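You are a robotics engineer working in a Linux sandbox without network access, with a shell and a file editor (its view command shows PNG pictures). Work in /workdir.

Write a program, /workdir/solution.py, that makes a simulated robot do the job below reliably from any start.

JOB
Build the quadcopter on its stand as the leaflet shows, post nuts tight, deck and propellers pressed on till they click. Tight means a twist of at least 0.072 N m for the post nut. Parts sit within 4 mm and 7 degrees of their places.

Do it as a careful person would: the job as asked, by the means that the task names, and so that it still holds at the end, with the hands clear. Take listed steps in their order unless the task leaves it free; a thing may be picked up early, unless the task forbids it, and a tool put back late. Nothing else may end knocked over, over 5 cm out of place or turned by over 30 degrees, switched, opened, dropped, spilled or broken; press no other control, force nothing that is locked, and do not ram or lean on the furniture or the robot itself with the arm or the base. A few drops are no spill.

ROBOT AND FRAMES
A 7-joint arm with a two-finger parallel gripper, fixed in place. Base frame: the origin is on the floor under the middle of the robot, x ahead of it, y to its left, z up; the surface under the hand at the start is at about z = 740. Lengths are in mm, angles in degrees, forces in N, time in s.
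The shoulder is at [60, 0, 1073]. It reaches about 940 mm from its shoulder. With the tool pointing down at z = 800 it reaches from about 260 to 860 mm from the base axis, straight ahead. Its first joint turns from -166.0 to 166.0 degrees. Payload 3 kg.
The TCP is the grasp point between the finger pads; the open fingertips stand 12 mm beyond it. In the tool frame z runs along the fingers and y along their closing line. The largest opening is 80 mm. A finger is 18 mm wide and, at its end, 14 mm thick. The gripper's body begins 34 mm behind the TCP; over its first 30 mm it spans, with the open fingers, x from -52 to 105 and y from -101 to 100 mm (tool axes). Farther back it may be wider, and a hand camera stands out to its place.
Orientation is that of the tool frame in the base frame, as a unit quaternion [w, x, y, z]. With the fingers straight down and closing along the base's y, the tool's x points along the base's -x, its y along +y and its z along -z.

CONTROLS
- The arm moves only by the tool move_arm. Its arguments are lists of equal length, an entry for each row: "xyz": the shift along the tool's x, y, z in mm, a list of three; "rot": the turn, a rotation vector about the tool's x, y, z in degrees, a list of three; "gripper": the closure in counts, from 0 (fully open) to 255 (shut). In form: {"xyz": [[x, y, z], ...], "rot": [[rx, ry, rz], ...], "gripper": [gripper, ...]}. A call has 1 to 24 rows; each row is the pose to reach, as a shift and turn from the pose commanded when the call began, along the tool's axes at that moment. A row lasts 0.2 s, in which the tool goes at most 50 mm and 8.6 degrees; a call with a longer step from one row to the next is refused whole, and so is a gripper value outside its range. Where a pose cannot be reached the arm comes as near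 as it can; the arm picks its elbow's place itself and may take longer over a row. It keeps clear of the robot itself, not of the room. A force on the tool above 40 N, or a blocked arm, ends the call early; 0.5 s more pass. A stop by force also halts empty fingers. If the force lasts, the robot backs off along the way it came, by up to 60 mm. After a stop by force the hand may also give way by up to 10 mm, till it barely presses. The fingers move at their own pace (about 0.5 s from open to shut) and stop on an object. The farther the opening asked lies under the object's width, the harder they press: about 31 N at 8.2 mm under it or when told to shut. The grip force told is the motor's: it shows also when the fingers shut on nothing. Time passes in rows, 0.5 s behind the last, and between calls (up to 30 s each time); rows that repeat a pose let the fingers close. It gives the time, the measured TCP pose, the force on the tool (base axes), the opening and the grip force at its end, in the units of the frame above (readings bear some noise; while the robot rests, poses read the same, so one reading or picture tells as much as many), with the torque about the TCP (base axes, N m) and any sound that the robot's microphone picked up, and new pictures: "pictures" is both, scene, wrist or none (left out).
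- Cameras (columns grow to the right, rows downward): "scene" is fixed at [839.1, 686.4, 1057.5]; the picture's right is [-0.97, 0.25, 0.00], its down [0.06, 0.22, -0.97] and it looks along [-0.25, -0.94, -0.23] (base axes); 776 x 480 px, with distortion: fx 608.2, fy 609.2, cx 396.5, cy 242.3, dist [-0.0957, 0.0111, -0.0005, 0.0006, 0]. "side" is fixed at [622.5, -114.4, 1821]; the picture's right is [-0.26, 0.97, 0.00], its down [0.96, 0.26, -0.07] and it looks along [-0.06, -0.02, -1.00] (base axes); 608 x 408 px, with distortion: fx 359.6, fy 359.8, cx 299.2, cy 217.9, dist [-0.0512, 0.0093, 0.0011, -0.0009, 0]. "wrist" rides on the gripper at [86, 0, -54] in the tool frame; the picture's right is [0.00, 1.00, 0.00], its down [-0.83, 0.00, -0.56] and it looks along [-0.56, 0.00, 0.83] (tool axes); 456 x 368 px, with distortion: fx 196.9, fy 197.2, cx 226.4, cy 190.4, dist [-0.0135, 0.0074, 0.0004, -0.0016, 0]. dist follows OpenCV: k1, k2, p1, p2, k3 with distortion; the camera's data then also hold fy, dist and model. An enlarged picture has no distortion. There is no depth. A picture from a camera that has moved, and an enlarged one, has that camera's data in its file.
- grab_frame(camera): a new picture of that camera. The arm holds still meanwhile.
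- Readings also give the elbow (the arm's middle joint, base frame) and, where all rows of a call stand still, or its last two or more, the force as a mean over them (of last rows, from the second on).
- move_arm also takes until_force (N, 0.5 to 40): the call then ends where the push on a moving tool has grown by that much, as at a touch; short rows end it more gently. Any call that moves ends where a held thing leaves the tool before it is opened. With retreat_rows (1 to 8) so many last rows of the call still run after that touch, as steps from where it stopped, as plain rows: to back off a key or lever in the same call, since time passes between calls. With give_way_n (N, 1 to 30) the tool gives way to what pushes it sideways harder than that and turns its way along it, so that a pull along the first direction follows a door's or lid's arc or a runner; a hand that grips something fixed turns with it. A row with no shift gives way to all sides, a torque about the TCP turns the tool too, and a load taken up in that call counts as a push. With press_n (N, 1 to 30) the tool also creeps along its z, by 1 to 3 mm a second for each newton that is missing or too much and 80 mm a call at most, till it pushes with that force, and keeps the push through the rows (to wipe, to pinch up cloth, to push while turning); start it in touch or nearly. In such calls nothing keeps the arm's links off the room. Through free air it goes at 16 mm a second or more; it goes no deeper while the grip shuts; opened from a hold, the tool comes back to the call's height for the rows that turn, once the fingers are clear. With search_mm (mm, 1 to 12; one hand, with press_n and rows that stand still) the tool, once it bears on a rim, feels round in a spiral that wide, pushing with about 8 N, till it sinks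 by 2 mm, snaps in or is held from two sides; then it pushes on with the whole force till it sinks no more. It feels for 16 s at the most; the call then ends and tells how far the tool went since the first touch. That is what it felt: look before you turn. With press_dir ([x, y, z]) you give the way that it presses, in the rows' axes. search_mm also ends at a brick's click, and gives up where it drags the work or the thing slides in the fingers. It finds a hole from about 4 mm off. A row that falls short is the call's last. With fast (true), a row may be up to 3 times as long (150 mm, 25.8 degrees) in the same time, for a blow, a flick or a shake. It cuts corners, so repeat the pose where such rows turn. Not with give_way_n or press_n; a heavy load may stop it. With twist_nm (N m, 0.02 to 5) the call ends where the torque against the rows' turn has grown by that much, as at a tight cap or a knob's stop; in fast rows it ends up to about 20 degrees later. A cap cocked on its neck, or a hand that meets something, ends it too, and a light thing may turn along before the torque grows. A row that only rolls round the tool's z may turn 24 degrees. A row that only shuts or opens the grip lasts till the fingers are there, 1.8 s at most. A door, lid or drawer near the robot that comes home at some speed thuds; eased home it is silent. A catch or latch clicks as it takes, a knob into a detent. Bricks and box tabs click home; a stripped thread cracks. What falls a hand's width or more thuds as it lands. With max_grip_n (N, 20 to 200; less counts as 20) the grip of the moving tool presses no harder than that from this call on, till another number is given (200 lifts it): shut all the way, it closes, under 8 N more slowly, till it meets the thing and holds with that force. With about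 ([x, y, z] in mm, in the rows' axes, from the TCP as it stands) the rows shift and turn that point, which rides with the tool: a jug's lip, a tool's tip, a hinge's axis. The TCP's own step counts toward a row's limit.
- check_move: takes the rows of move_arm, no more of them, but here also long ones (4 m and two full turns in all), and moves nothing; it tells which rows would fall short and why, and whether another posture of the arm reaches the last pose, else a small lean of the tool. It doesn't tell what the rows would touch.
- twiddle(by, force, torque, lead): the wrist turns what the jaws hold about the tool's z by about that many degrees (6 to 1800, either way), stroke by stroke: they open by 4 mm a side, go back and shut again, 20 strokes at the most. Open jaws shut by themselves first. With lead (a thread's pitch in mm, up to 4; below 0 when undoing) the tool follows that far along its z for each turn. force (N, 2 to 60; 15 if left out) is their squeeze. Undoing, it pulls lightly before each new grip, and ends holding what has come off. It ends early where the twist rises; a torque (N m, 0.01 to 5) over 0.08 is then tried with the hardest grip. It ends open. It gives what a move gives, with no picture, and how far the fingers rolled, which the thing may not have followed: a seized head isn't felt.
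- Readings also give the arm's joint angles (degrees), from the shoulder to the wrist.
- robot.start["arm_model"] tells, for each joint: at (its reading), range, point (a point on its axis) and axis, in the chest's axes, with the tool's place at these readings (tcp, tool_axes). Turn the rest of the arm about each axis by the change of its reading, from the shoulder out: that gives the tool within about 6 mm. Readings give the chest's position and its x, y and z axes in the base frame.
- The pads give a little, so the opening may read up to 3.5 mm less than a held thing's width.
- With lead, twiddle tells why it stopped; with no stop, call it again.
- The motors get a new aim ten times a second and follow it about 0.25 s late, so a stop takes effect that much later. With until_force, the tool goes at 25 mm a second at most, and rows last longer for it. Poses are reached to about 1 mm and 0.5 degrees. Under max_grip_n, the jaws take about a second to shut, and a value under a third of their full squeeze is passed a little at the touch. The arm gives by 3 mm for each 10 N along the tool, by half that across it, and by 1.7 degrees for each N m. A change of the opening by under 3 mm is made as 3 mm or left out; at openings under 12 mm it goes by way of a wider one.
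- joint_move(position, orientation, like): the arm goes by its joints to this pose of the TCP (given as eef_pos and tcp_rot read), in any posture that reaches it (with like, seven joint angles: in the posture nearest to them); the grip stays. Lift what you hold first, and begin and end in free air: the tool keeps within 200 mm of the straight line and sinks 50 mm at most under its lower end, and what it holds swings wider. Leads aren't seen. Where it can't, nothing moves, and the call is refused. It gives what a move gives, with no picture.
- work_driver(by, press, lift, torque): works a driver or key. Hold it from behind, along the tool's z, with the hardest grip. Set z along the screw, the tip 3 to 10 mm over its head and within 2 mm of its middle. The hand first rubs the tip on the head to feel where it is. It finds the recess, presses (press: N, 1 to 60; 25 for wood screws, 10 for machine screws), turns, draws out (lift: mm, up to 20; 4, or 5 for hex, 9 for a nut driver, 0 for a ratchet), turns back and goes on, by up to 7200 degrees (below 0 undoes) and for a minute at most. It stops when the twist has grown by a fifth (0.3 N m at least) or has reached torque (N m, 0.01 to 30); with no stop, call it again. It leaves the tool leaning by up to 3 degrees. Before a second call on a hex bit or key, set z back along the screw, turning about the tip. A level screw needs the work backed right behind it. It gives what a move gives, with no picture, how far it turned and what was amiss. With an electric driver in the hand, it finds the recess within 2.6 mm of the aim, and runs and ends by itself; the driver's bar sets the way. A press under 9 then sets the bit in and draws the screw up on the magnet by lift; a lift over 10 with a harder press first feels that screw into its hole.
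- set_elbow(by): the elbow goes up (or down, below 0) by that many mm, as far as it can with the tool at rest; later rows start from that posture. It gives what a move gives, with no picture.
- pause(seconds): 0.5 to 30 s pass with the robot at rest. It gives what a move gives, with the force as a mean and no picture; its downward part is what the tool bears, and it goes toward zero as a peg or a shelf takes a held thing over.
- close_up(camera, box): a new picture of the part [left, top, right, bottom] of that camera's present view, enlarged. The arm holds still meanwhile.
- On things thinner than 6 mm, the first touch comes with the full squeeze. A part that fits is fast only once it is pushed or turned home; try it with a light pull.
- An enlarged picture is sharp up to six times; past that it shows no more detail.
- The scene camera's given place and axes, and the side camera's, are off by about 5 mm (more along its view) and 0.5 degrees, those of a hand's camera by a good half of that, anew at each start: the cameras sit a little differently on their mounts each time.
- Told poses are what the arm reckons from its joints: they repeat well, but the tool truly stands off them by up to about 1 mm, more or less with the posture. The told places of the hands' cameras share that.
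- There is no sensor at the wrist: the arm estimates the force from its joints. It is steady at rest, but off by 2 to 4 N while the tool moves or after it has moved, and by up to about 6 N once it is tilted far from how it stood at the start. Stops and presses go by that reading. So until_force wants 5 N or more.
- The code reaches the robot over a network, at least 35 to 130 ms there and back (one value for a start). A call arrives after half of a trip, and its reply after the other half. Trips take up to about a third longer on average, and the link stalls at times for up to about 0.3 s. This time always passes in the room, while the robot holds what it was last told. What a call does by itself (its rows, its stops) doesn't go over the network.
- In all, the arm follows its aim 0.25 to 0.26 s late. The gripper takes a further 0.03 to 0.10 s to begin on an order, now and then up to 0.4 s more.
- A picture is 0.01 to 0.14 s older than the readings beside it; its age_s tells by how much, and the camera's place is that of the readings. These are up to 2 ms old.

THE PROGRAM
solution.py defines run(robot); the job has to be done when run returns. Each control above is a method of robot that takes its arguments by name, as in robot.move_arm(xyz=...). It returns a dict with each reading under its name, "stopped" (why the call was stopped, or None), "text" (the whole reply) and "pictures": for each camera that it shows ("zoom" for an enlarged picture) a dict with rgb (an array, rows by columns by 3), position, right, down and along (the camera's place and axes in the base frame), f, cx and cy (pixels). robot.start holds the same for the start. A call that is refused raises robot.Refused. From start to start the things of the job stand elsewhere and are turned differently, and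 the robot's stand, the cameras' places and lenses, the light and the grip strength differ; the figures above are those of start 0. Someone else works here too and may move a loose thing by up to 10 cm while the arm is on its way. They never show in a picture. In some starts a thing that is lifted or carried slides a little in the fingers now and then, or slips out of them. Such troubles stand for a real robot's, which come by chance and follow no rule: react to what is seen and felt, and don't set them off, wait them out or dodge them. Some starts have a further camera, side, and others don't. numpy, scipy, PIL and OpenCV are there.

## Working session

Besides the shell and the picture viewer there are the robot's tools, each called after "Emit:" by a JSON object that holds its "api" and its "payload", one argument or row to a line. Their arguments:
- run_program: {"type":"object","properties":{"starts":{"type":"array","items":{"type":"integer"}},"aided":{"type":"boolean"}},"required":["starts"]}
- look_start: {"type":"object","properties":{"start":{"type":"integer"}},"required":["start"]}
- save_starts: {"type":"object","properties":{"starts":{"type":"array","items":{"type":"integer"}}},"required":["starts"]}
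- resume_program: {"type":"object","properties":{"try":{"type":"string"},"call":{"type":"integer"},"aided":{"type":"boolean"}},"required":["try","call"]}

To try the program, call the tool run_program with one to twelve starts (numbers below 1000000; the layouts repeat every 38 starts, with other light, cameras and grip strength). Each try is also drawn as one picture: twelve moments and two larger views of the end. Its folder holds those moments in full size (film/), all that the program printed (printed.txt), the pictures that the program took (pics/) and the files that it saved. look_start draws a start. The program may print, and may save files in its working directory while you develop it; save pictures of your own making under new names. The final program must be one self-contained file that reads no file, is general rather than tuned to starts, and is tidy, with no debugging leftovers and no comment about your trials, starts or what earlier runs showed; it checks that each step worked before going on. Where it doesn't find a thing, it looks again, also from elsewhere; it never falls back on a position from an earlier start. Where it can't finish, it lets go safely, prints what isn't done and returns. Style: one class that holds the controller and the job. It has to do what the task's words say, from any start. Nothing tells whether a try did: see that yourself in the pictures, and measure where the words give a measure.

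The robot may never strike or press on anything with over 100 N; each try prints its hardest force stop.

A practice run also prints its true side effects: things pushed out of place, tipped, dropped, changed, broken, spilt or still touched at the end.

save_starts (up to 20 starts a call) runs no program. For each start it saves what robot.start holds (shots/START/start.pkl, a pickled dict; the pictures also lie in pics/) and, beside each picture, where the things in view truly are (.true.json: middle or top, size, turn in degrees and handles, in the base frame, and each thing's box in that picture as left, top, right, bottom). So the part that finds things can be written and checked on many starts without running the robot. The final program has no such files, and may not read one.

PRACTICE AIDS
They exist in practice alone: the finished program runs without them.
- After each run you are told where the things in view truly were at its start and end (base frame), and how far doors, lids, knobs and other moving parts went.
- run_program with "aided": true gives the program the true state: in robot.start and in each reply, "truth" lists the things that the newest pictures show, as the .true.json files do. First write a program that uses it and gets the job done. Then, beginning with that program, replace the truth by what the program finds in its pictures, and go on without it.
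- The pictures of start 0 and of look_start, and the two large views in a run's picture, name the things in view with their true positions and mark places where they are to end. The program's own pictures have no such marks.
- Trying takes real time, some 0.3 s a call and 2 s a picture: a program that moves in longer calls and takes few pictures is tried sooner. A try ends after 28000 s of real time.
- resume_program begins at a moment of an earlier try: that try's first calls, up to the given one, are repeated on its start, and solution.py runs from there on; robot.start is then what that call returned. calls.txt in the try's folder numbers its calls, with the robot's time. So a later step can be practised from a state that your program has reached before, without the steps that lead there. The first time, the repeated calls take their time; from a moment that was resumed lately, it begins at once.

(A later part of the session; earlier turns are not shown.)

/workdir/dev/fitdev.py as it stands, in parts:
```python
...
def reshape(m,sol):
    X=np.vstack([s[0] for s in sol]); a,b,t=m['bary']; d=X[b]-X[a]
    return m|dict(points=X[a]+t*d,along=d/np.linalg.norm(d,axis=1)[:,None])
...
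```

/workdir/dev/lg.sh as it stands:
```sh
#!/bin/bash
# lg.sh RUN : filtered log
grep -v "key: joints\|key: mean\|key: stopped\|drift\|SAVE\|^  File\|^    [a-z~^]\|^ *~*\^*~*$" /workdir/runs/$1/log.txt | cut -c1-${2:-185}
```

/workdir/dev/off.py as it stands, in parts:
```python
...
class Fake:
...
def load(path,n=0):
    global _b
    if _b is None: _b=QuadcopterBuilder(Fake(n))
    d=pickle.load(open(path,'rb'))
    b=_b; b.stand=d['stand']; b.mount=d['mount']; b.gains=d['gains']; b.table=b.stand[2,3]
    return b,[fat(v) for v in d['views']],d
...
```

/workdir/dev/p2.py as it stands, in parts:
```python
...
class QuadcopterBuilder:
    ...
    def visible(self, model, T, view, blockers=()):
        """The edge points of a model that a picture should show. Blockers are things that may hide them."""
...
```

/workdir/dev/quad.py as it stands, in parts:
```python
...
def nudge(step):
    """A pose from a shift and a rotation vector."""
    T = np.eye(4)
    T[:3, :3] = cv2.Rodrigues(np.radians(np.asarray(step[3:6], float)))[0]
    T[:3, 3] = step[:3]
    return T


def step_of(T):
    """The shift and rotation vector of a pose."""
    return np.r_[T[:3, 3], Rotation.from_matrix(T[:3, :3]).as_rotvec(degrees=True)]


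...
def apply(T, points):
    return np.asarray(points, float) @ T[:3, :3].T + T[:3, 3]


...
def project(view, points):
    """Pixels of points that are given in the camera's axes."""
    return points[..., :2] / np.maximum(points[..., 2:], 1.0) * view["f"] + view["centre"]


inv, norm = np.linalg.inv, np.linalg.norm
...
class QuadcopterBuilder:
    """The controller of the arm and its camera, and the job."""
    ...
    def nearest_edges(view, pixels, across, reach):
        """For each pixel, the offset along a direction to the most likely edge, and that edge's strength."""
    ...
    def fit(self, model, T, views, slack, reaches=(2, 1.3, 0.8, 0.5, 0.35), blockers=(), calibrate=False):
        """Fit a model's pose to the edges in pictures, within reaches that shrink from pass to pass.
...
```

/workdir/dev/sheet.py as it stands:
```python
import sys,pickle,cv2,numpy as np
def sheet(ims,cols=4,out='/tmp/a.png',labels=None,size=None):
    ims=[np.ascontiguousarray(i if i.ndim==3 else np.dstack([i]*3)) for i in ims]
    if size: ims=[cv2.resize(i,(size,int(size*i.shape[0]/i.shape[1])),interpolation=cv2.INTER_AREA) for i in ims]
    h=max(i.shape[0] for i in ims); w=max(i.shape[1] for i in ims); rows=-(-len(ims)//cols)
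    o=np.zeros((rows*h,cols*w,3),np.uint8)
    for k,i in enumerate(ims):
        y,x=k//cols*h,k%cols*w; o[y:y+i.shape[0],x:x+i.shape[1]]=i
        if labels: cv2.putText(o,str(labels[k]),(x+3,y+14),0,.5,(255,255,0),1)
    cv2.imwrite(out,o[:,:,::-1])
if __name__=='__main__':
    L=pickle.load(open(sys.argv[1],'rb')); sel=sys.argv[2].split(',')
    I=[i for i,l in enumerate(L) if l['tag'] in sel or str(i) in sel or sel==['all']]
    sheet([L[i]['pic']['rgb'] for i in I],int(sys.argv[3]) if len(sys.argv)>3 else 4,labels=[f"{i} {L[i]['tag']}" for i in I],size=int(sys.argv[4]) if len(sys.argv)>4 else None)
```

```bash
cd /workdir; dev/py - <<'E'
import pickle
from quad import *
from sheet import sheet
np.set_printoptions(precision=2,suppress=True)
R,Fi,eye=pickle.load(open('runs/012_start2/noise.pkl','rb')); F=QuadcopterBuilder.frame
eye0=nudge([86.6,-0.1,-54.05,-26.79,-26.78,87.08])
ref=None
for r in R:
    if r[1]=='read':
        T=r[2]
        if r[0][0]=='m': ref=T; g0=None; print(r[0])
        print('   read',r[0][:2],step_of(inv(ref)@T),r[3],r[4])
    else:
        p=r[2]; T=F(p['position'],[p[k] for k in ('right','down','along')])@inv(eye0)
        g=cv2.GaussianBlur(p['rgb'].mean(2).astype(np.float32),(0,0),1.5)
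        if g0 is None: g0=g
        W=np.eye(2,3,dtype=np.float32); _,W=cv2.findTransformECC(g0,g,W,cv2.MOTION_TRANSLATION)
        print('   pic ',r[0],step_of(inv(ref)@T),'img shift mm',W[:,2]*200/p['f'],p.get('age_s'))
sheet([f['p']['rgb'] for f in Fi],4,labels=[f"{f['o']} {f['w']}" for f in Fi])
E
```

```text
m0 (0, 0, 0, 0, 0, 0)
   read m0 [ 0.  0.  0.  0. -0.  0.] [0.  1.4 1.2] 8.1
   pic  a [ 0.12  0.29 -0.14  0.08 -0.    0.07] img shift mm [-0.  0.] 0.118
   pic  b [ 0.12  0.29 -0.24  0.08 -0.    0.07] img shift mm [-0.01  0.  ] 0.112
   pic  c [ 0.12  0.29 -0.24  0.08 -0.    0.07] img shift mm [-0.   -0.01] 0.139
   read p1 [ 0.  0.  0.  0. -0.  0.] [0.  1.4 1.2] 9.8
   pic  d [ 0.12  0.28 -0.13  0.08  0.01  0.08] img shift mm [-0.    0.04] 0.133
   pic  e [ 0.12  0.28 -0.13  0.08  0.01  0.08] img shift mm [0.   0.04] 0.127
   read p3 [ 0.  0.  0.  0. -0.  0.] [0.  1.4 1.2] 13.5
   pic  f [ 0.12  0.27 -0.13  0.08  0.    0.08] img shift mm [0.01 0.03] 0.11
m1 (10, 0, 0, 0, 0, 0)
   read m1 [ 0. -0.  0. -0. -0. -0.] [1.7 1.2 0.3] 14.3
   pic  a [-0.29  0.13  0.02  0.07 -0.03 -0.01] img shift mm [ 0. -0.] 0.11
   pic  b [-0.29  0.13  0.02  0.07 -0.03 -0.01] img shift mm [-0.04 -0.03] 0.117
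   pic  c [-0.28  0.13 -0.07  0.07 -0.02 -0.02] img shift mm [-0.06 -0.15] 0.121
   read p1 [-0.35  0.1  -0.1   0.    0.   -0.11] [1.8 1.2 0.3] 16.1
   pic  d [-0.36  0.11 -0.04  0.08 -0.   -0.02] img shift mm [-0.13 -0.21] 0.138
   pic  e [-0.36  0.11 -0.04  0.08 -0.   -0.02] img shift mm [-0.12 -0.22] 0.122
   read p3 [-0.35  0.1  -0.1   0.    0.   -0.11] [1.9 1.2 0.3] 19.7
   pic  f [-0.36  0.11 -0.04  0.08 -0.   -0.02] img shift mm [-0.12 -0.23] 0.115
m2 (0, 1, 0, 0, 0, 0)
   read m2 [ 0. -0. -0.  0. -0.  0.] [1.3 1.  0. ] 20.5
   pic  a [ 0.19  0.39 -0.11  0.1   0.01  0.08] img shift mm [-0.  0.] 0.128
   pic  b [ 0.28  0.43 -0.12  0.09  0.01  0.08] img shift mm [0.01 0.02] 0.132
   pic  c [ 0.31  0.33 -0.12  0.09  0.01  0.08] img shift mm [-0.  0.] 0.116
   read p1 [ 0.03 -0.09 -0.    0.   -0.    0.  ] [1.2 1.  0.1] 22.3
   pic  d [ 0.31  0.32 -0.12  0.09  0.01  0.08] img shift mm [0.09 0.03] 0.11
   pic  e [ 0.31  0.32 -0.12  0.09  0.01  0.08] img shift mm [0.09 0.03] 0.127
   read p3 [ 0.13 -0.06 -0.    0.   -0.    0.  ] [1.3 1.  0. ] 25.9
   pic  f [ 0.32  0.32 -0.02  0.09  0.01  0.08] img shift mm [0.1  0.05] 0.13
m3 (0, 1, 0, 0, 0, 0)
   read m3 [-0.  0.  0.  0. -0.  0.] [ 0.1  1.1 -0.2] 26.8
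   pic  a [ 0.09  0.04 -0.33  0.1   0.01  0.08] img shift mm [ 0. -0.] 0.12
   pic  b [ 0.06  0.14 -0.22  0.1   0.01  0.08] img shift mm [-0.02  0.07] 0.114
   pic  c [ 0.06  0.14 -0.23  0.1   0.01  0.08] img shift mm [-0.04  0.09] 0.108
   read p1 [-0.  0.  0.  0. -0.  0.] [ 0.   1.  -0.2] 28.5
   pic  d [ 0.09  0.04 -0.22  0.1   0.01  0.08] img shift mm [0.04 0.17] 0.125
   pic  e [ 0.13 -0.06 -0.23  0.1   0.01  0.08] img shift mm [0.04 0.18] 0.109
   read p3 [-0.  0.  0.  0. -0.  0.] [ 0.   1.  -0.3] 32.2
   pic  f [ 0.13 -0.06 -0.23  0.1   0.01  0.08] img shift mm [0.04 0.17] 0.112
m4 (0, 0, -20, 0, 0, 0)
   read m4 [ 0.  0.  0.  0. -0.  0.] [ 1.9  1.6 -0.1] 33.0
   pic  a [ 0.51 -0.01 -0.07  0.09 -0.02  0.08] img shift mm [-0.  0.] 0.112
   pic  b [ 0.51 -0.02 -0.06  0.09 -0.02  0.09] img shift mm [ 0.07 -0.06] 0.139
   pic  c [ 0.55 -0.12 -0.05  0.09 -0.01  0.09] img shift mm [ 0.16 -0.06] 0.133
   read p1 [ 0.06 -0.19  0.2   0.   -0.    0.  ] [1.7 1.6 0. ] 34.7
   pic  d [ 0.57 -0.13  0.19  0.09  0.01  0.09] img shift mm [0.23 0.17] 0.117
   pic  e [ 0.57 -0.13  0.19  0.09  0.01  0.09] img shift mm [0.23 0.18] 0.11
   read p3 [ 0.03 -0.1   0.2   0.   -0.    0.  ] [1.7 1.6 0. ] 38.4
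   pic  f [ 0.57 -0.13  0.19  0.09  0.01  0.09] img shift mm [0.21 0.15] 0.127
m5 (0, 0, 20, 0, 0, 0)
   read m5 [-0. -0.  0.  0. -0.  0.] [0.9 1.  0.2] 39.2
   pic  a [ 0.06 -0.08 -0.29  0.01 -0.1   0.07] img shift mm [ 0. -0.] 0.127
   pic  b [ 0.05 -0.08 -0.29  0.01 -0.1   0.08] img shift mm [ 0.07 -0.18] 0.121
   pic  c [ 0.17 -0.15 -0.3   0.   -0.11  0.08] img shift mm [ 0.16 -0.26] 0.115
   read p1 [-0.13 -0.25 -0.1  -0.09 -0.13 -0.  ] [1.  1.  0.1] 40.9
   pic  d [ 0.06 -0.2  -0.34  0.   -0.13  0.09] img shift mm [ 0.33 -0.44] 0.132
   pic  e [ 0.06 -0.2  -0.34  0.   -0.13  0.09] img shift mm [ 0.32 -0.42] 0.115
   read p3 [-0.13 -0.25 -0.1  -0.09 -0.13 -0.  ] [0.9 1.  0.1] 44.6
   pic  f [ 0.06 -0.2  -0.33  0.   -0.13  0.09] img shift mm [ 0.33 -0.43] 0.119
m6 (-10, -2, 0, 0, 0, 0)
   read m6 [-0. -0.  0. -0. -0. -0.] [0.8 1.8 0.1] 45.4
   pic  a [-0.09  0.4   0.13  0.07  0.04 -0.03] img shift mm [ 0. -0.] 0.119
   pic  b [-0.09  0.4   0.13  0.07  0.04 -0.03] img shift mm [-0.27 -0.28] 0.126
   pic  c [ 0.09  0.48  0.02  0.07  0.03 -0.04] img shift mm [-0.68 -0.54] 0.12
   read p1 [-0.    0.32  0.1   0.    0.   -0.11] [ 0.1  1.1 -0.2] 47.1
   pic  d [ 0.06  0.49 -0.03  0.08  0.   -0.04] img shift mm [-0.82 -0.54] 0.137
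   pic  e [ 0.06  0.49 -0.03  0.08  0.   -0.04] img shift mm [-0.82 -0.54] 0.121
   read p3 [-0.    0.32  0.1   0.    0.   -0.11] [ 0.2  1.1 -0.2] 50.8
   pic  f [ 0.06  0.48 -0.03  0.08  0.01 -0.04] img shift mm [-0.8  -0.52] 0.124
```

View /tmp/a.png

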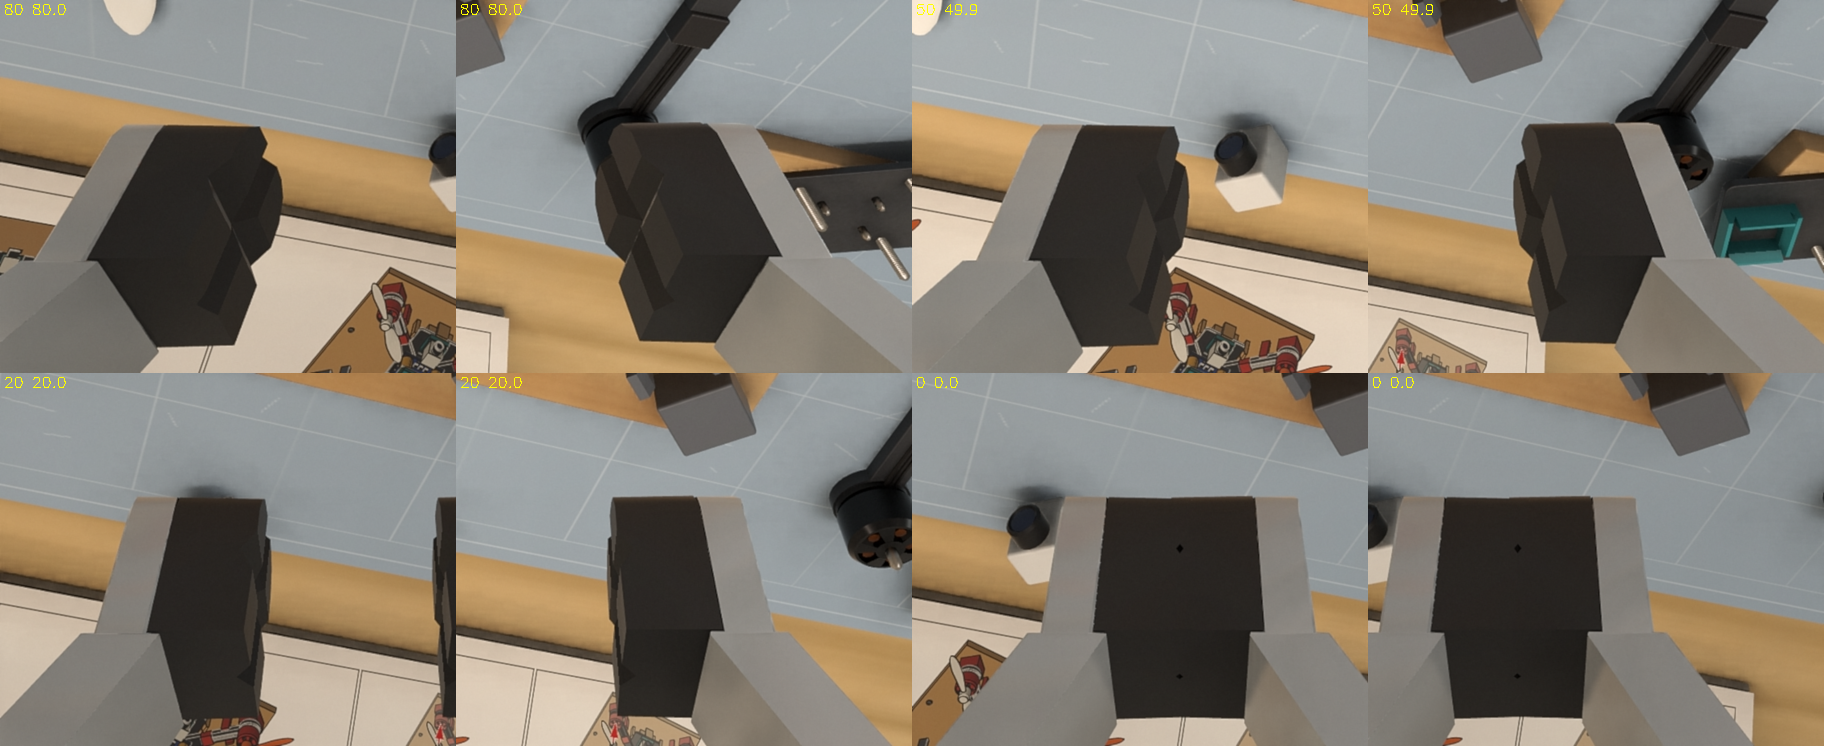

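```bash
cd /workdir; dev/py - <<'E'
import pickle
from quad import *
np.set_printoptions(precision=2,suppress=True)
R,Fi,eye=pickle.load(open('runs/012_start2/noise.pkl','rb')); F=QuadcopterBuilder.frame
eye0=nudge([86.6,-0.1,-54.05,-26.79,-26.78,87.08])
S=[(R[k-1][2],R[k][2]) for k in range(len(R)) if R[k][0]=='f']
g=lambda p: cv2.GaussianBlur(p['rgb'].mean(2).astype(np.float32),(0,0),1.5)
cam=lambda p:F(p['position'],[p[k] for k in ('right','down','along')])
p0=S[0][1]; C0=cam(p0); c=np.array([p0['cx'],p0['cy']])
def Hm(C,C0,z):
    px=np.array([(100,100),(350,100),(350,280),(100,280)],float)
    rays=np.c_[(px-c)/p0['f'],np.ones(4)]@C0[:3,:3].T; P=C0[:3,3]+rays*((z-C0[2,3])/rays[:,2])[:,None]
    L=apply(inv(C),P); return cv2.getPerspectiveTransform(px.astype(np.float32),(L[:,:2]/L[:,2:]*p0['f']+c).astype(np.float32))
def viaread(T,p):
    C=cam(p).copy(); Rt=C[:3,:3]@eye0[:3,:3].T; C[:3,3]=T[:3,3]+Rt@eye0[:3,3]; return C
for T,p in S[1:]:
    out=[]
    for A,B in ((cam(p),C0),(viaread(T,p),viaread(*S[0]))):
        w=cv2.warpPerspective(g(p),Hm(A,B,755),(456,373),flags=cv2.WARP_INVERSE_MAP|1,borderMode=cv2.BORDER_REPLICATE)
        W=np.eye(2,3,dtype=np.float32); _,W=cv2.findTransformECC(g(p0)[80:290,90:360].copy(),w[80:290,90:360].copy(),W,cv2.MOTION_TRANSLATION)
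        out.append(W[:,2]*200/p['f'])
    print(out)
E
```

```text
[array([-0.18,  0.9 ], dtype=float32), array([0.04, 1.02], dtype=float32)]
[array([-0.08,  0.5 ], dtype=float32), array([-0.2 ,  0.63], dtype=float32)]
[array([-0.38,  0.69], dtype=float32), array([-0.03,  0.62], dtype=float32)]
[array([-0.65,  0.9 ], dtype=float32), array([-0.32,  1.33], dtype=float32)]
[array([-0.41,  0.89], dtype=float32), array([-0.16,  0.87], dtype=float32)]
[array([-0.14,  0.2 ], dtype=float32), array([-0.03,  0.17], dtype=float32)]
```

```bash
cd /workdir; cat > /tmp/pad.py <<'E'
import pickle
from quad import *
from sheet import sheet
from scipy.optimize import least_squares
np.set_printoptions(precision=2,suppress=True)
R,Fi,eye=pickle.load(open('runs/012_start2/noise.pkl','rb')); F=QuadcopterBuilder.frame
eye0=nudge([86.6,-0.1,-54.05,-26.79,-26.78,87.08])
V=[]
for f in Fi:
    p=f['p']; sm=cv2.GaussianBlur(p['rgb'].astype(np.float32),(0,0),0.7)
    V.append(dict(tone=np.log(sm+25),f=p['f'],centre=np.array([p['cx'],p['cy']]),o=f['o'],y=f['y'],rgb=p['rgb']))
names='mx my mz rx ry rz hx L t1 t2 u1 u2 hb'.split()
def segs(q,v):
    hx,L,t1,t2,u1,u2,hb=q[6:]; o=v['o']/2; s=v['y']; z=12-L
    S=[((hx,3,12),(hx,7,12)),((hx,t1,11),(hx,t2,z+1)),((hx,3,z),(hx,7,z)),((-hx,2.5,z),(-hx,6,z)),((hx,u1,10),(hx,u2,z+2))]
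    P=np.array([np.linspace(a,b,12) for a,b in S]); P[...,1]=s*(P[...,1]+o)
    return P
def pix(q,v): return project(v,apply(inv(eye0@nudge(q[:6])),segs(q,v).reshape(-1,3))).reshape(-1,12,2)
# hand-picked corners A (tip black/grey), B (top front black/grey) to start from
A=[(163,126),(706-456,124),(1083-912,125),(1616-1368,124),(179,498-373),(697-456,497-373),(1106-912,497-373),(1591-1368,497-373)]
B=[(90,260),(782-456,256),(1030-912,260),(1665-1368,257),(147,632-373),(724-456,631-373),(1094-912,631-373),(1602-1368,631-373)]
C=[346,342,346,342,718-373,716-373,718-373,718-373]
def r0(q):
    hx,L,t1,t2=q[6:10]; r=[]
    for v,a,b,c in zip(V,A,B,C):
        P=np.array([(hx,v['y']*(v['o']/2+t1),12),(hx,v['y']*(v['o']/2+t2),12-L),(-hx,v['y']*(v['o']/2+5),12-L)])
        p=project(v,apply(inv(eye0@nudge(q[:6])),P)); r+=[*(p[0]-a),*(p[1]-b),p[2,1]-c]
    return np.r_[r,(q[3]+0.18)*30,(q[10]-12.5),(q[11]-13),q[12]]
q=least_squares(r0,np.array([0,0,5,0,0,0,8.75,18.5,8,8,12.5,13,0.])).x; print(dict(zip(names,q.round(2))),np.abs(r0(q)).max())
for reach in (8,5,3,2,2):
    T=[]
    for v in V:
        p=pix(q,v); d=p[:,-1]-p[:,0]; n=np.repeat(d[:,::-1]*(1,-1)/norm(d,axis=1)[:,None],12,0); p=p.reshape(-1,2)
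        off,st=QuadcopterBuilder.nearest_edges(v,p,n,reach); T.append((p+off[:,None]*n,n,np.clip(st/0.15,0,1)))
    def r(q): return np.r_[np.concatenate([np.sum((pix(q,v).reshape(-1,2)-t)*n,1)*w for v,(t,n,w) in zip(V,T)]),(q[3]+0.18)*100,q[12]]
    q=least_squares(r,q,loss='soft_l1',f_scale=0.5).x
    print(dict(zip(names,q.round(2).tolist())),np.median(np.abs(r(q))))
ims=[]
for v in V:
    im=v['rgb'].copy()
    for p in pix(q,v).reshape(-1,2): cv2.circle(im,tuple(np.round(p).astype(int)),0,(0,255,0),-1)
    ims.append(im)
sheet(ims,4)
E
dev/py /tmp/pad.py
```

```text
{'mx': np.float64(1.77), 'my': np.float64(-2.03), 'mz': np.float64(10.69), 'rx': np.float64(-0.18), 'ry': np.float64(0.12), 'rz': np.float64(0.05), 'hx': np.float64(8.45), 'L': np.float64(15.1), 't1': np.float64(8.44), 't2': np.float64(8.53), 'u1': np.float64(12.5), 'u2': np.float64(13.0), 'hb': np.float64(0.0)} 5.406520324449389
{'mx': 2.12, 'my': -1.74, 'mz': 11.56, 'rx': -0.18, 'ry': -0.02, 'rz': 0.13, 'hx': 8.52, 'L': 14.82, 't1': 8.3, 't2': 8.28, 'u1': 12.8, 'u2': 12.93, 'hb': 0.0} 0.35959215877587364
{'mx': 2.43, 'my': -1.64, 'mz': 11.8, 'rx': -0.18, 'ry': -0.18, 'rz': 0.21, 'hx': 8.49, 'L': 14.79, 't1': 8.13, 't2': 8.12, 'u1': 12.81, 'u2': 12.92, 'hb': 0.0} 0.2644721607547764
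{'mx': 2.22, 'my': -1.64, 'mz': 11.82, 'rx': -0.18, 'ry': -0.1, 'rz': 0.17, 'hx': 8.5, 'L': 14.78, 't1': 8.03, 't2': 8.02, 'u1': 12.84, 'u2': 12.89, 'hb': 0.0} 0.2273449307359498
{'mx': 2.27, 'my': -1.66, 'mz': 11.77, 'rx': -0.18, 'ry': -0.13, 'rz': 0.18, 'hx': 8.51, 'L': 14.79, 't1': 8.02, 't2': 7.96, 'u1': 12.88, 'u2': 12.88, 'hb': 0.0} 0.14924241834338703
{'mx': 2.24, 'my': -1.67, 'mz': 11.74, 'rx': -0.18, 'ry': -0.12, 'rz': 0.17, 'hx': 8.51, 'L': 14.79, 't1': 8.02, 't2': 7.98, 'u1': 12.92, 'u2': 12.87, 'hb': 0.0} 0.15131794074240512
```

View /tmp/a.png

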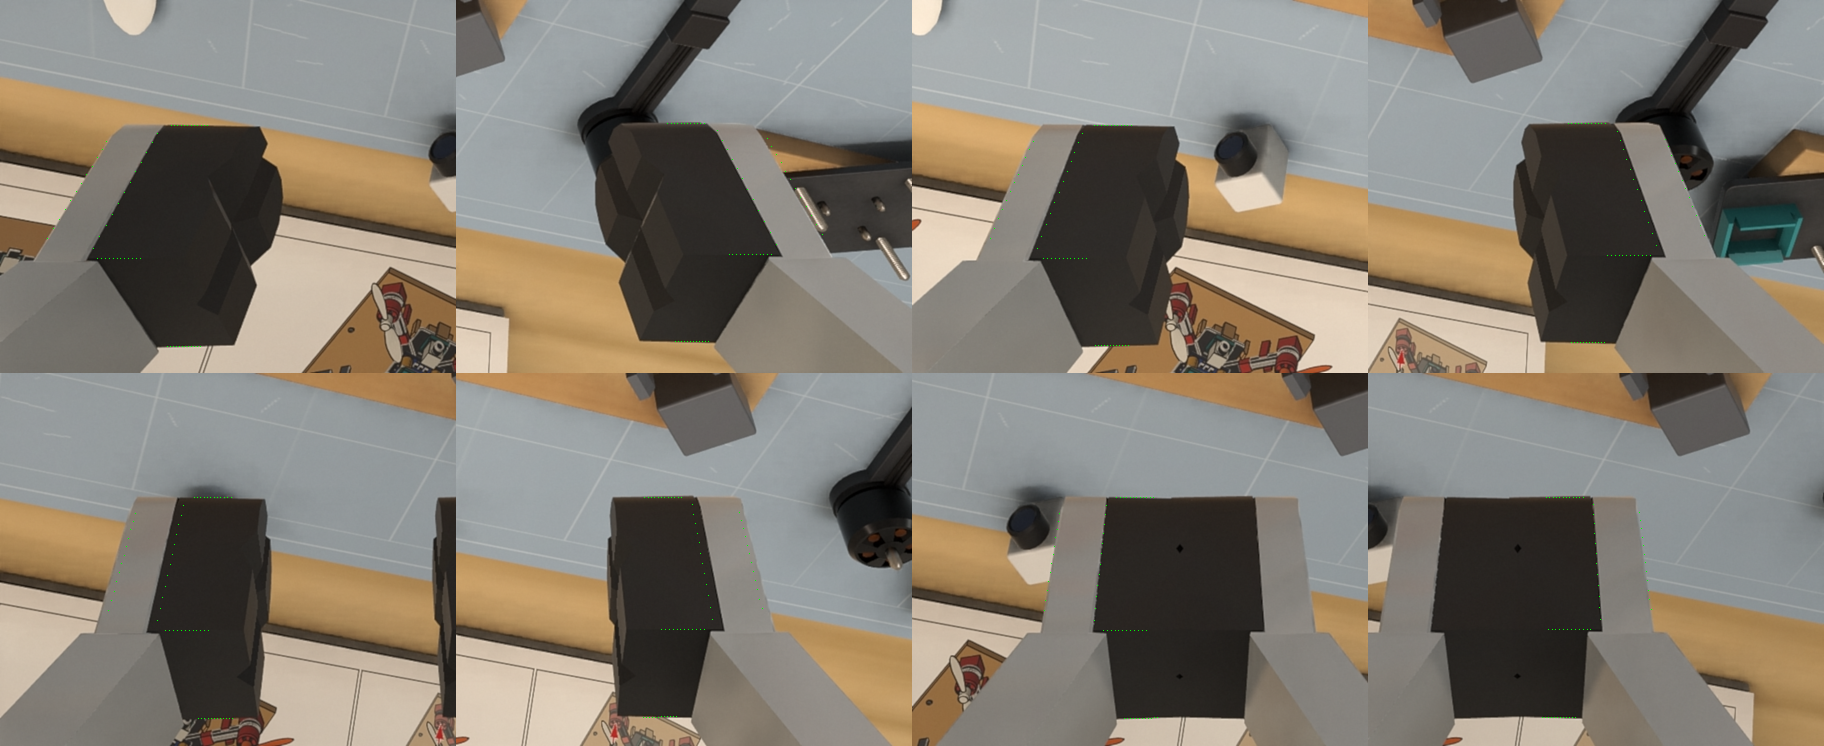

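```bash
cd /workdir; sed -i 's/^for f in Fi:/for f in Fi[:6]:/' /tmp/pad.py; dev/py /tmp/pad.py | tail -2
```

```text
{'mx': 2.05, 'my': -2.75, 'mz': 9.0, 'rx': -0.18, 'ry': 0.02, 'rz': 0.11, 'hx': 8.74, 'L': 15.23, 't1': 9.39, 't2': 9.38, 'u1': 12.02, 'u2': 12.4, 'hb': 0.0} 0.10301484117866776
{'mx': 2.05, 'my': -2.75, 'mz': 9.0, 'rx': -0.18, 'ry': 0.02, 'rz': 0.11, 'hx': 8.74, 'L': 15.23, 't1': 9.39, 't2': 9.38, 'u1': 12.01, 'u2': 12.37, 'hb': 0.0} 0.10270243733674296
```

View /tmp/a.png

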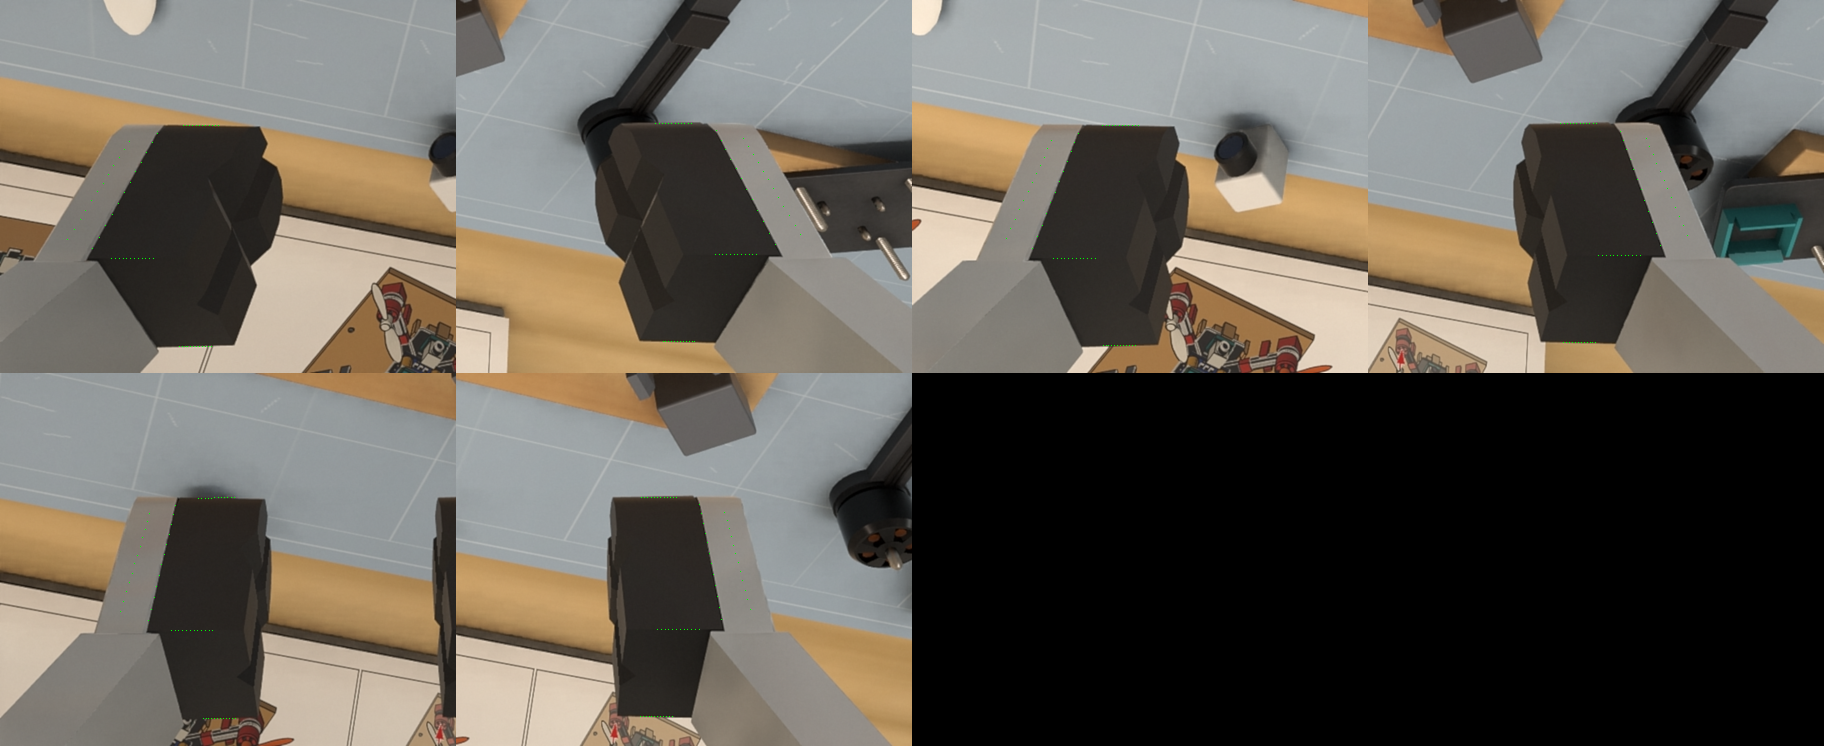

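```bash
cd /workdir
cat >> dev/off.py <<'E'
def builder():
    global _b
    if _b is None: _b=QuadcopterBuilder(Fake(0))
    return _b
def helds(run):
    L=[]
    with open(f'/workdir/runs/{run}/held.pkl','rb') as f:
        while True:
            try: d=pickle.load(f)
            except EOFError: return L
            d['smooth']=cv2.GaussianBlur(d['rgb'].astype(np.float32),(0,0),0.7); d['tone']=np.log(d['smooth']+25); d['masks']={}; d['held']=[]; L.append(d)
E
dev/py - <<'E'
from off import *
np.set_printoptions(precision=2,suppress=True)
b=builder(); H=helds('011_start4')
for d in H[-6:]:
    b.mount=d['mount']; m=b.models[d['kind']]; T=d['tool']@d['before']
    idx=b.visible(m,T,d); 
    print(d['n'],d['kind'],len(idx),m['weight'][idx].sum())
    for sl in (0.3,1,3):
        T2,sh=b.fit(m,T,[d],(sl,sl,sl,sl,sl,sl),(1,0.7,0.5,0.35)); print('  ',sl,step_of(inv(T)@T2),sh)
E
```

```text
401 lying nut 80 84.98562828404033
   0.3 [-0.05  0.    0.   -0.   -0.01 -0.  ] 0.673107915245117
   1 [-0.09 -0.37 -0.59  0.04  0.09 -0.07] 0.8966195312779217
   3 [-0.16 -0.19 -0.74 -0.    0.44 -0.24] 0.936532504385924
403 lying nut 80 84.98562828404033
   0.3 [-0.01 -0.01 -0.01  0.   -0.   -0.  ] 0.5726586020072562
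   1 [ 0.   -0.24 -0.37  0.03  0.02 -0.02] 0.8741306193734354
   3 [-0.05 -0.34 -0.46  0.04  0.45 -0.51] 0.8835901124784172
407 lying nut 80 84.98562828404033
   0.3 [-0.02  0.01  0.01 -0.   -0.   -0.  ] 0.5458243399541047
   1 [-0.05 -0.35 -0.51  0.04  0.14 -0.1 ] 0.8612044439554701
   3 [-0.12 -0.13 -0.64  0.    0.63 -0.39] 0.9247482458799604
427 lying nut 110 89.19861369590981
   0.3 [ 0.11 -0.01  0.02  0.    0.02  0.  ] 0.4640094044527644
   1 [ 0.34 -0.    0.06  0.    0.09  0.01] 0.8231104116777506
   3 [ 0.28  0.01  0.8  -0.    0.24  0.08] 0.86355667443677
429 lying nut 110 89.19861369590981
   0.3 [ 0.11  0.    0.01 -0.    0.02  0.  ] 0.3986485997708653
   1 [ 0.33  0.18  0.08 -0.02  0.09  0.04] 0.7943044285193863
   3 [ 0.3   0.21  0.53 -0.02  0.12  0.28] 0.8543078872390715
433 nut 109 88.7272091751188
   0.3 [-0.01  0.02  0.02 -0.01 -0.    0.  ] 0.2922291167027143
   1 [-0.04  0.1   0.04 -0.03 -0.02 -0.  ] 0.3104124342419211
   3 [ 0.1   0.08  0.15 -0.13  0.01  0.  ] 0.3385068125620622
```

```bash
cd /workdir; ls runs/011_start4/pics | tail -42 | tr '\n' ' '; sed -n 364,376p runs/011_start4/calls.txt; dev/lg.sh 011_start4 | grep -i "inspect\|descend\|SETB" | head -30
```

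```text
394_zoom.json 394_zoom.png 396_zoom.json 396_zoom.png 402_zoom.json 402_zoom.png 410_zoom.json 410_zoom.png 412_zoom.json 412_zoom.png 414_zoom.json 414_zoom.png 417_zoom.json 417_zoom.png 429_zoom.json 429_zoom.png 430_zoom.json 430_zoom.png 432_zoom.json 432_zoom.png 435_zoom.json 435_zoom.png 442_zoom.json 442_zoom.png 444_zoom.json 444_zoom.png 448_zoom.json 448_zoom.png 455_zoom.json 455_zoom.png 456_zoom.json 456_zoom.png 458_zoom.json 458_zoom.png 462_zoom.json 462_zoom.png 469_zoom.json 469_zoom.png 471_zoom.json 471_zoom.png 476_zoom.json 476_zoom.png 364 403.8 s move_arm
365 405.2 s move_arm
366 406.4 s move_arm
367 407.6 s move_arm
368 409.1 s joint_move
369 410.5 s joint_move
370 410.6 s close_up
371 412.3 s joint_move
372 412.4 s close_up
373 414.0 s joint_move
374 414.1 s close_up
375 416.8 s joint_move
376 418.0 s move_arm
[47 t57]   descend left 0.81 err [-0.36  0.29 -0.81  0.25 -0.03 -0.19] F [-0.7 -0.1  2.8]
[67 t77]   descend left 0.68 err [ 0.52  0.16 -0.68  0.04 -0.23 -0.23] F [-2.4  0.4  3.7]
[72 t83] inspect plate [ 0.67  0.36 -0.02 -0.09 -0.31  0.21] shown 0.87 o008 TRUE [ 0.2 -1.8 -0.1] tilt 0
[85 t98]   descend left 0.29 err [-0.58 -0.11 -0.29  0.36  0.   -0.09] F [ 1.5 -1.4  1.7]
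[103 t113]   descend left 0.32 err [ 0.28 -0.49 -0.32  0.02  0.07 -0.16] F [-0.5  1.5  0.9]
[108 t118] inspect red arm [ 0.19 -0.64  0.79 -0.92 -0.01 -1.17] shown 0.75 o016 TRUE [-0.2  0.7 -0.2] tilt 0
[121 t138]   descend left 0.42 err [-0.43 -0.07 -0.42 -0.07 -0.41 -0.11] F [-0.8  1.   2.5]
[139 t153]   descend left 0.46 err [ 0.1  -0.43 -0.46 -0.19 -0.05 -0.16] F [-1.3 -0.5  0.7]
[144 t159] inspect red arm [0.68 0.03 0.71 0.09 0.31 0.84] shown 0.74 o024 TRUE [-0.4 -0.7 -0.2] tilt 0
[157 t176]   descend left -0.03 err [-0.8   0.45  0.03 -0.22  0.13 -0.18] F [0.3 1.1 2. ]
[175 t195]   descend left 0.18 err [-0.41  0.36 -0.18  0.32 -0.1   0.13] F [-1.7  0.6  0.8]
[180 t200] inspect black arm [-0.55 -0.44  0.7   0.13 -0.4  -0.09] shown 0.76 o032 TRUE [ 1.5  0.3 -0.4] tilt 0
[193 t215]   descend left 0.48 err [-0.35  0.12 -0.48 -0.09 -0.35 -0.17] F [0.5 0.6 2.4]
[202 t224]   descend left 0.18 err [ 0.18 -0.59 -0.18  0.06  0.05 -0.05] F [ 1.4 -0.1  2.2]
[217 t244]   descend left 0.19 err [-0.32  0.53 -0.19 -0.32  0.04 -0.12] F [-0.6 -1.5  1.3]
[235 t261]   descend left 0.98 err [-0.09 -0.42 -0.98  0.2  -0.11  0.23] F [-1.  -0.3  2.2]
[240 t266] inspect black arm [-0.52 -0.17  0.33 -0.24 -0.89 -0.04] shown 0.68 o044 TRUE [-0.3  0.7 -0.8] tilt 0
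[253 t282]   descend left -0.49 err [-0.03 -0.25  0.49 -0.11  0.04 -0.08] F [ 0.  -0.1  0.4]
[273 t300]   descend left 2.31 err [-0.07  0.28 -2.32  0.34 -0.11 -0.04] F [-1.2 -0.7  5.8]
[278 t305] inspect power board [ 0.94  0.85  0.31 -0.16 -1.13  0.14] shown 0.85 o052 TRUE [ 0.6  0.9 -1.7] tilt 0
[287 t318] SETBACK the lying nut has moved
[302 t337]   descend left 0.42 err [-0.16  0.26 -0.42  0.29  0.21 -0.07] F [-0.3 -0.9  0.5]
[313 t348]   descend left -0.65 err [-0.29  0.19  0.65  0.33 -0.05  0.08] F [-0.8  0.   4.1]
[328 t363]   descend left 0.05 err [-0.18  0.23 -0.14  0.02 -0.19  0.39] F [-1.3  1.1 -1.3]
[336 t370]   descend left -0.94 err [-0.02  0.11  0.94  0.15 -0.08 -0.1 ] F [-2.3  0.1  0.3]
[353 t389]   descend left 0.04 err [ 0.1  -0.22  0.03  0.18  0.22  0.1 ] F [0.7 2.4 1.2]
[365 t405]   descend left 0.2 err [-0.1   0.29 -0.18 -0.04  0.24 -0.1 ] F [-0.4 -1.3  0.6]
[382 t423]   descend left -0.42 err [-0.37  0.15  0.42 -0.18 -0.14  0.01] F [-0.5 -1.7  0.7]
[384 t426] SETBACK the fingers did not get the lying nut
[399 t445]   descend left -0.14 err [-0.21 -0.32  0.25  0.1   0.28  0.13] F [0.9 0.4 2.2]
```

```bash
cd /workdir; dev/py - <<'E'
import glob,cv2
from sheet import sheet
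fs=sorted(glob.glob('runs/011_start4/pics/*.png')); print(len(fs))
fs=fs[-22:-10]
sheet([cv2.imread(f)[:,:,::-1] for f in fs],4,labels=[f[-12:] for f in fs])
E
```

```text
144
```

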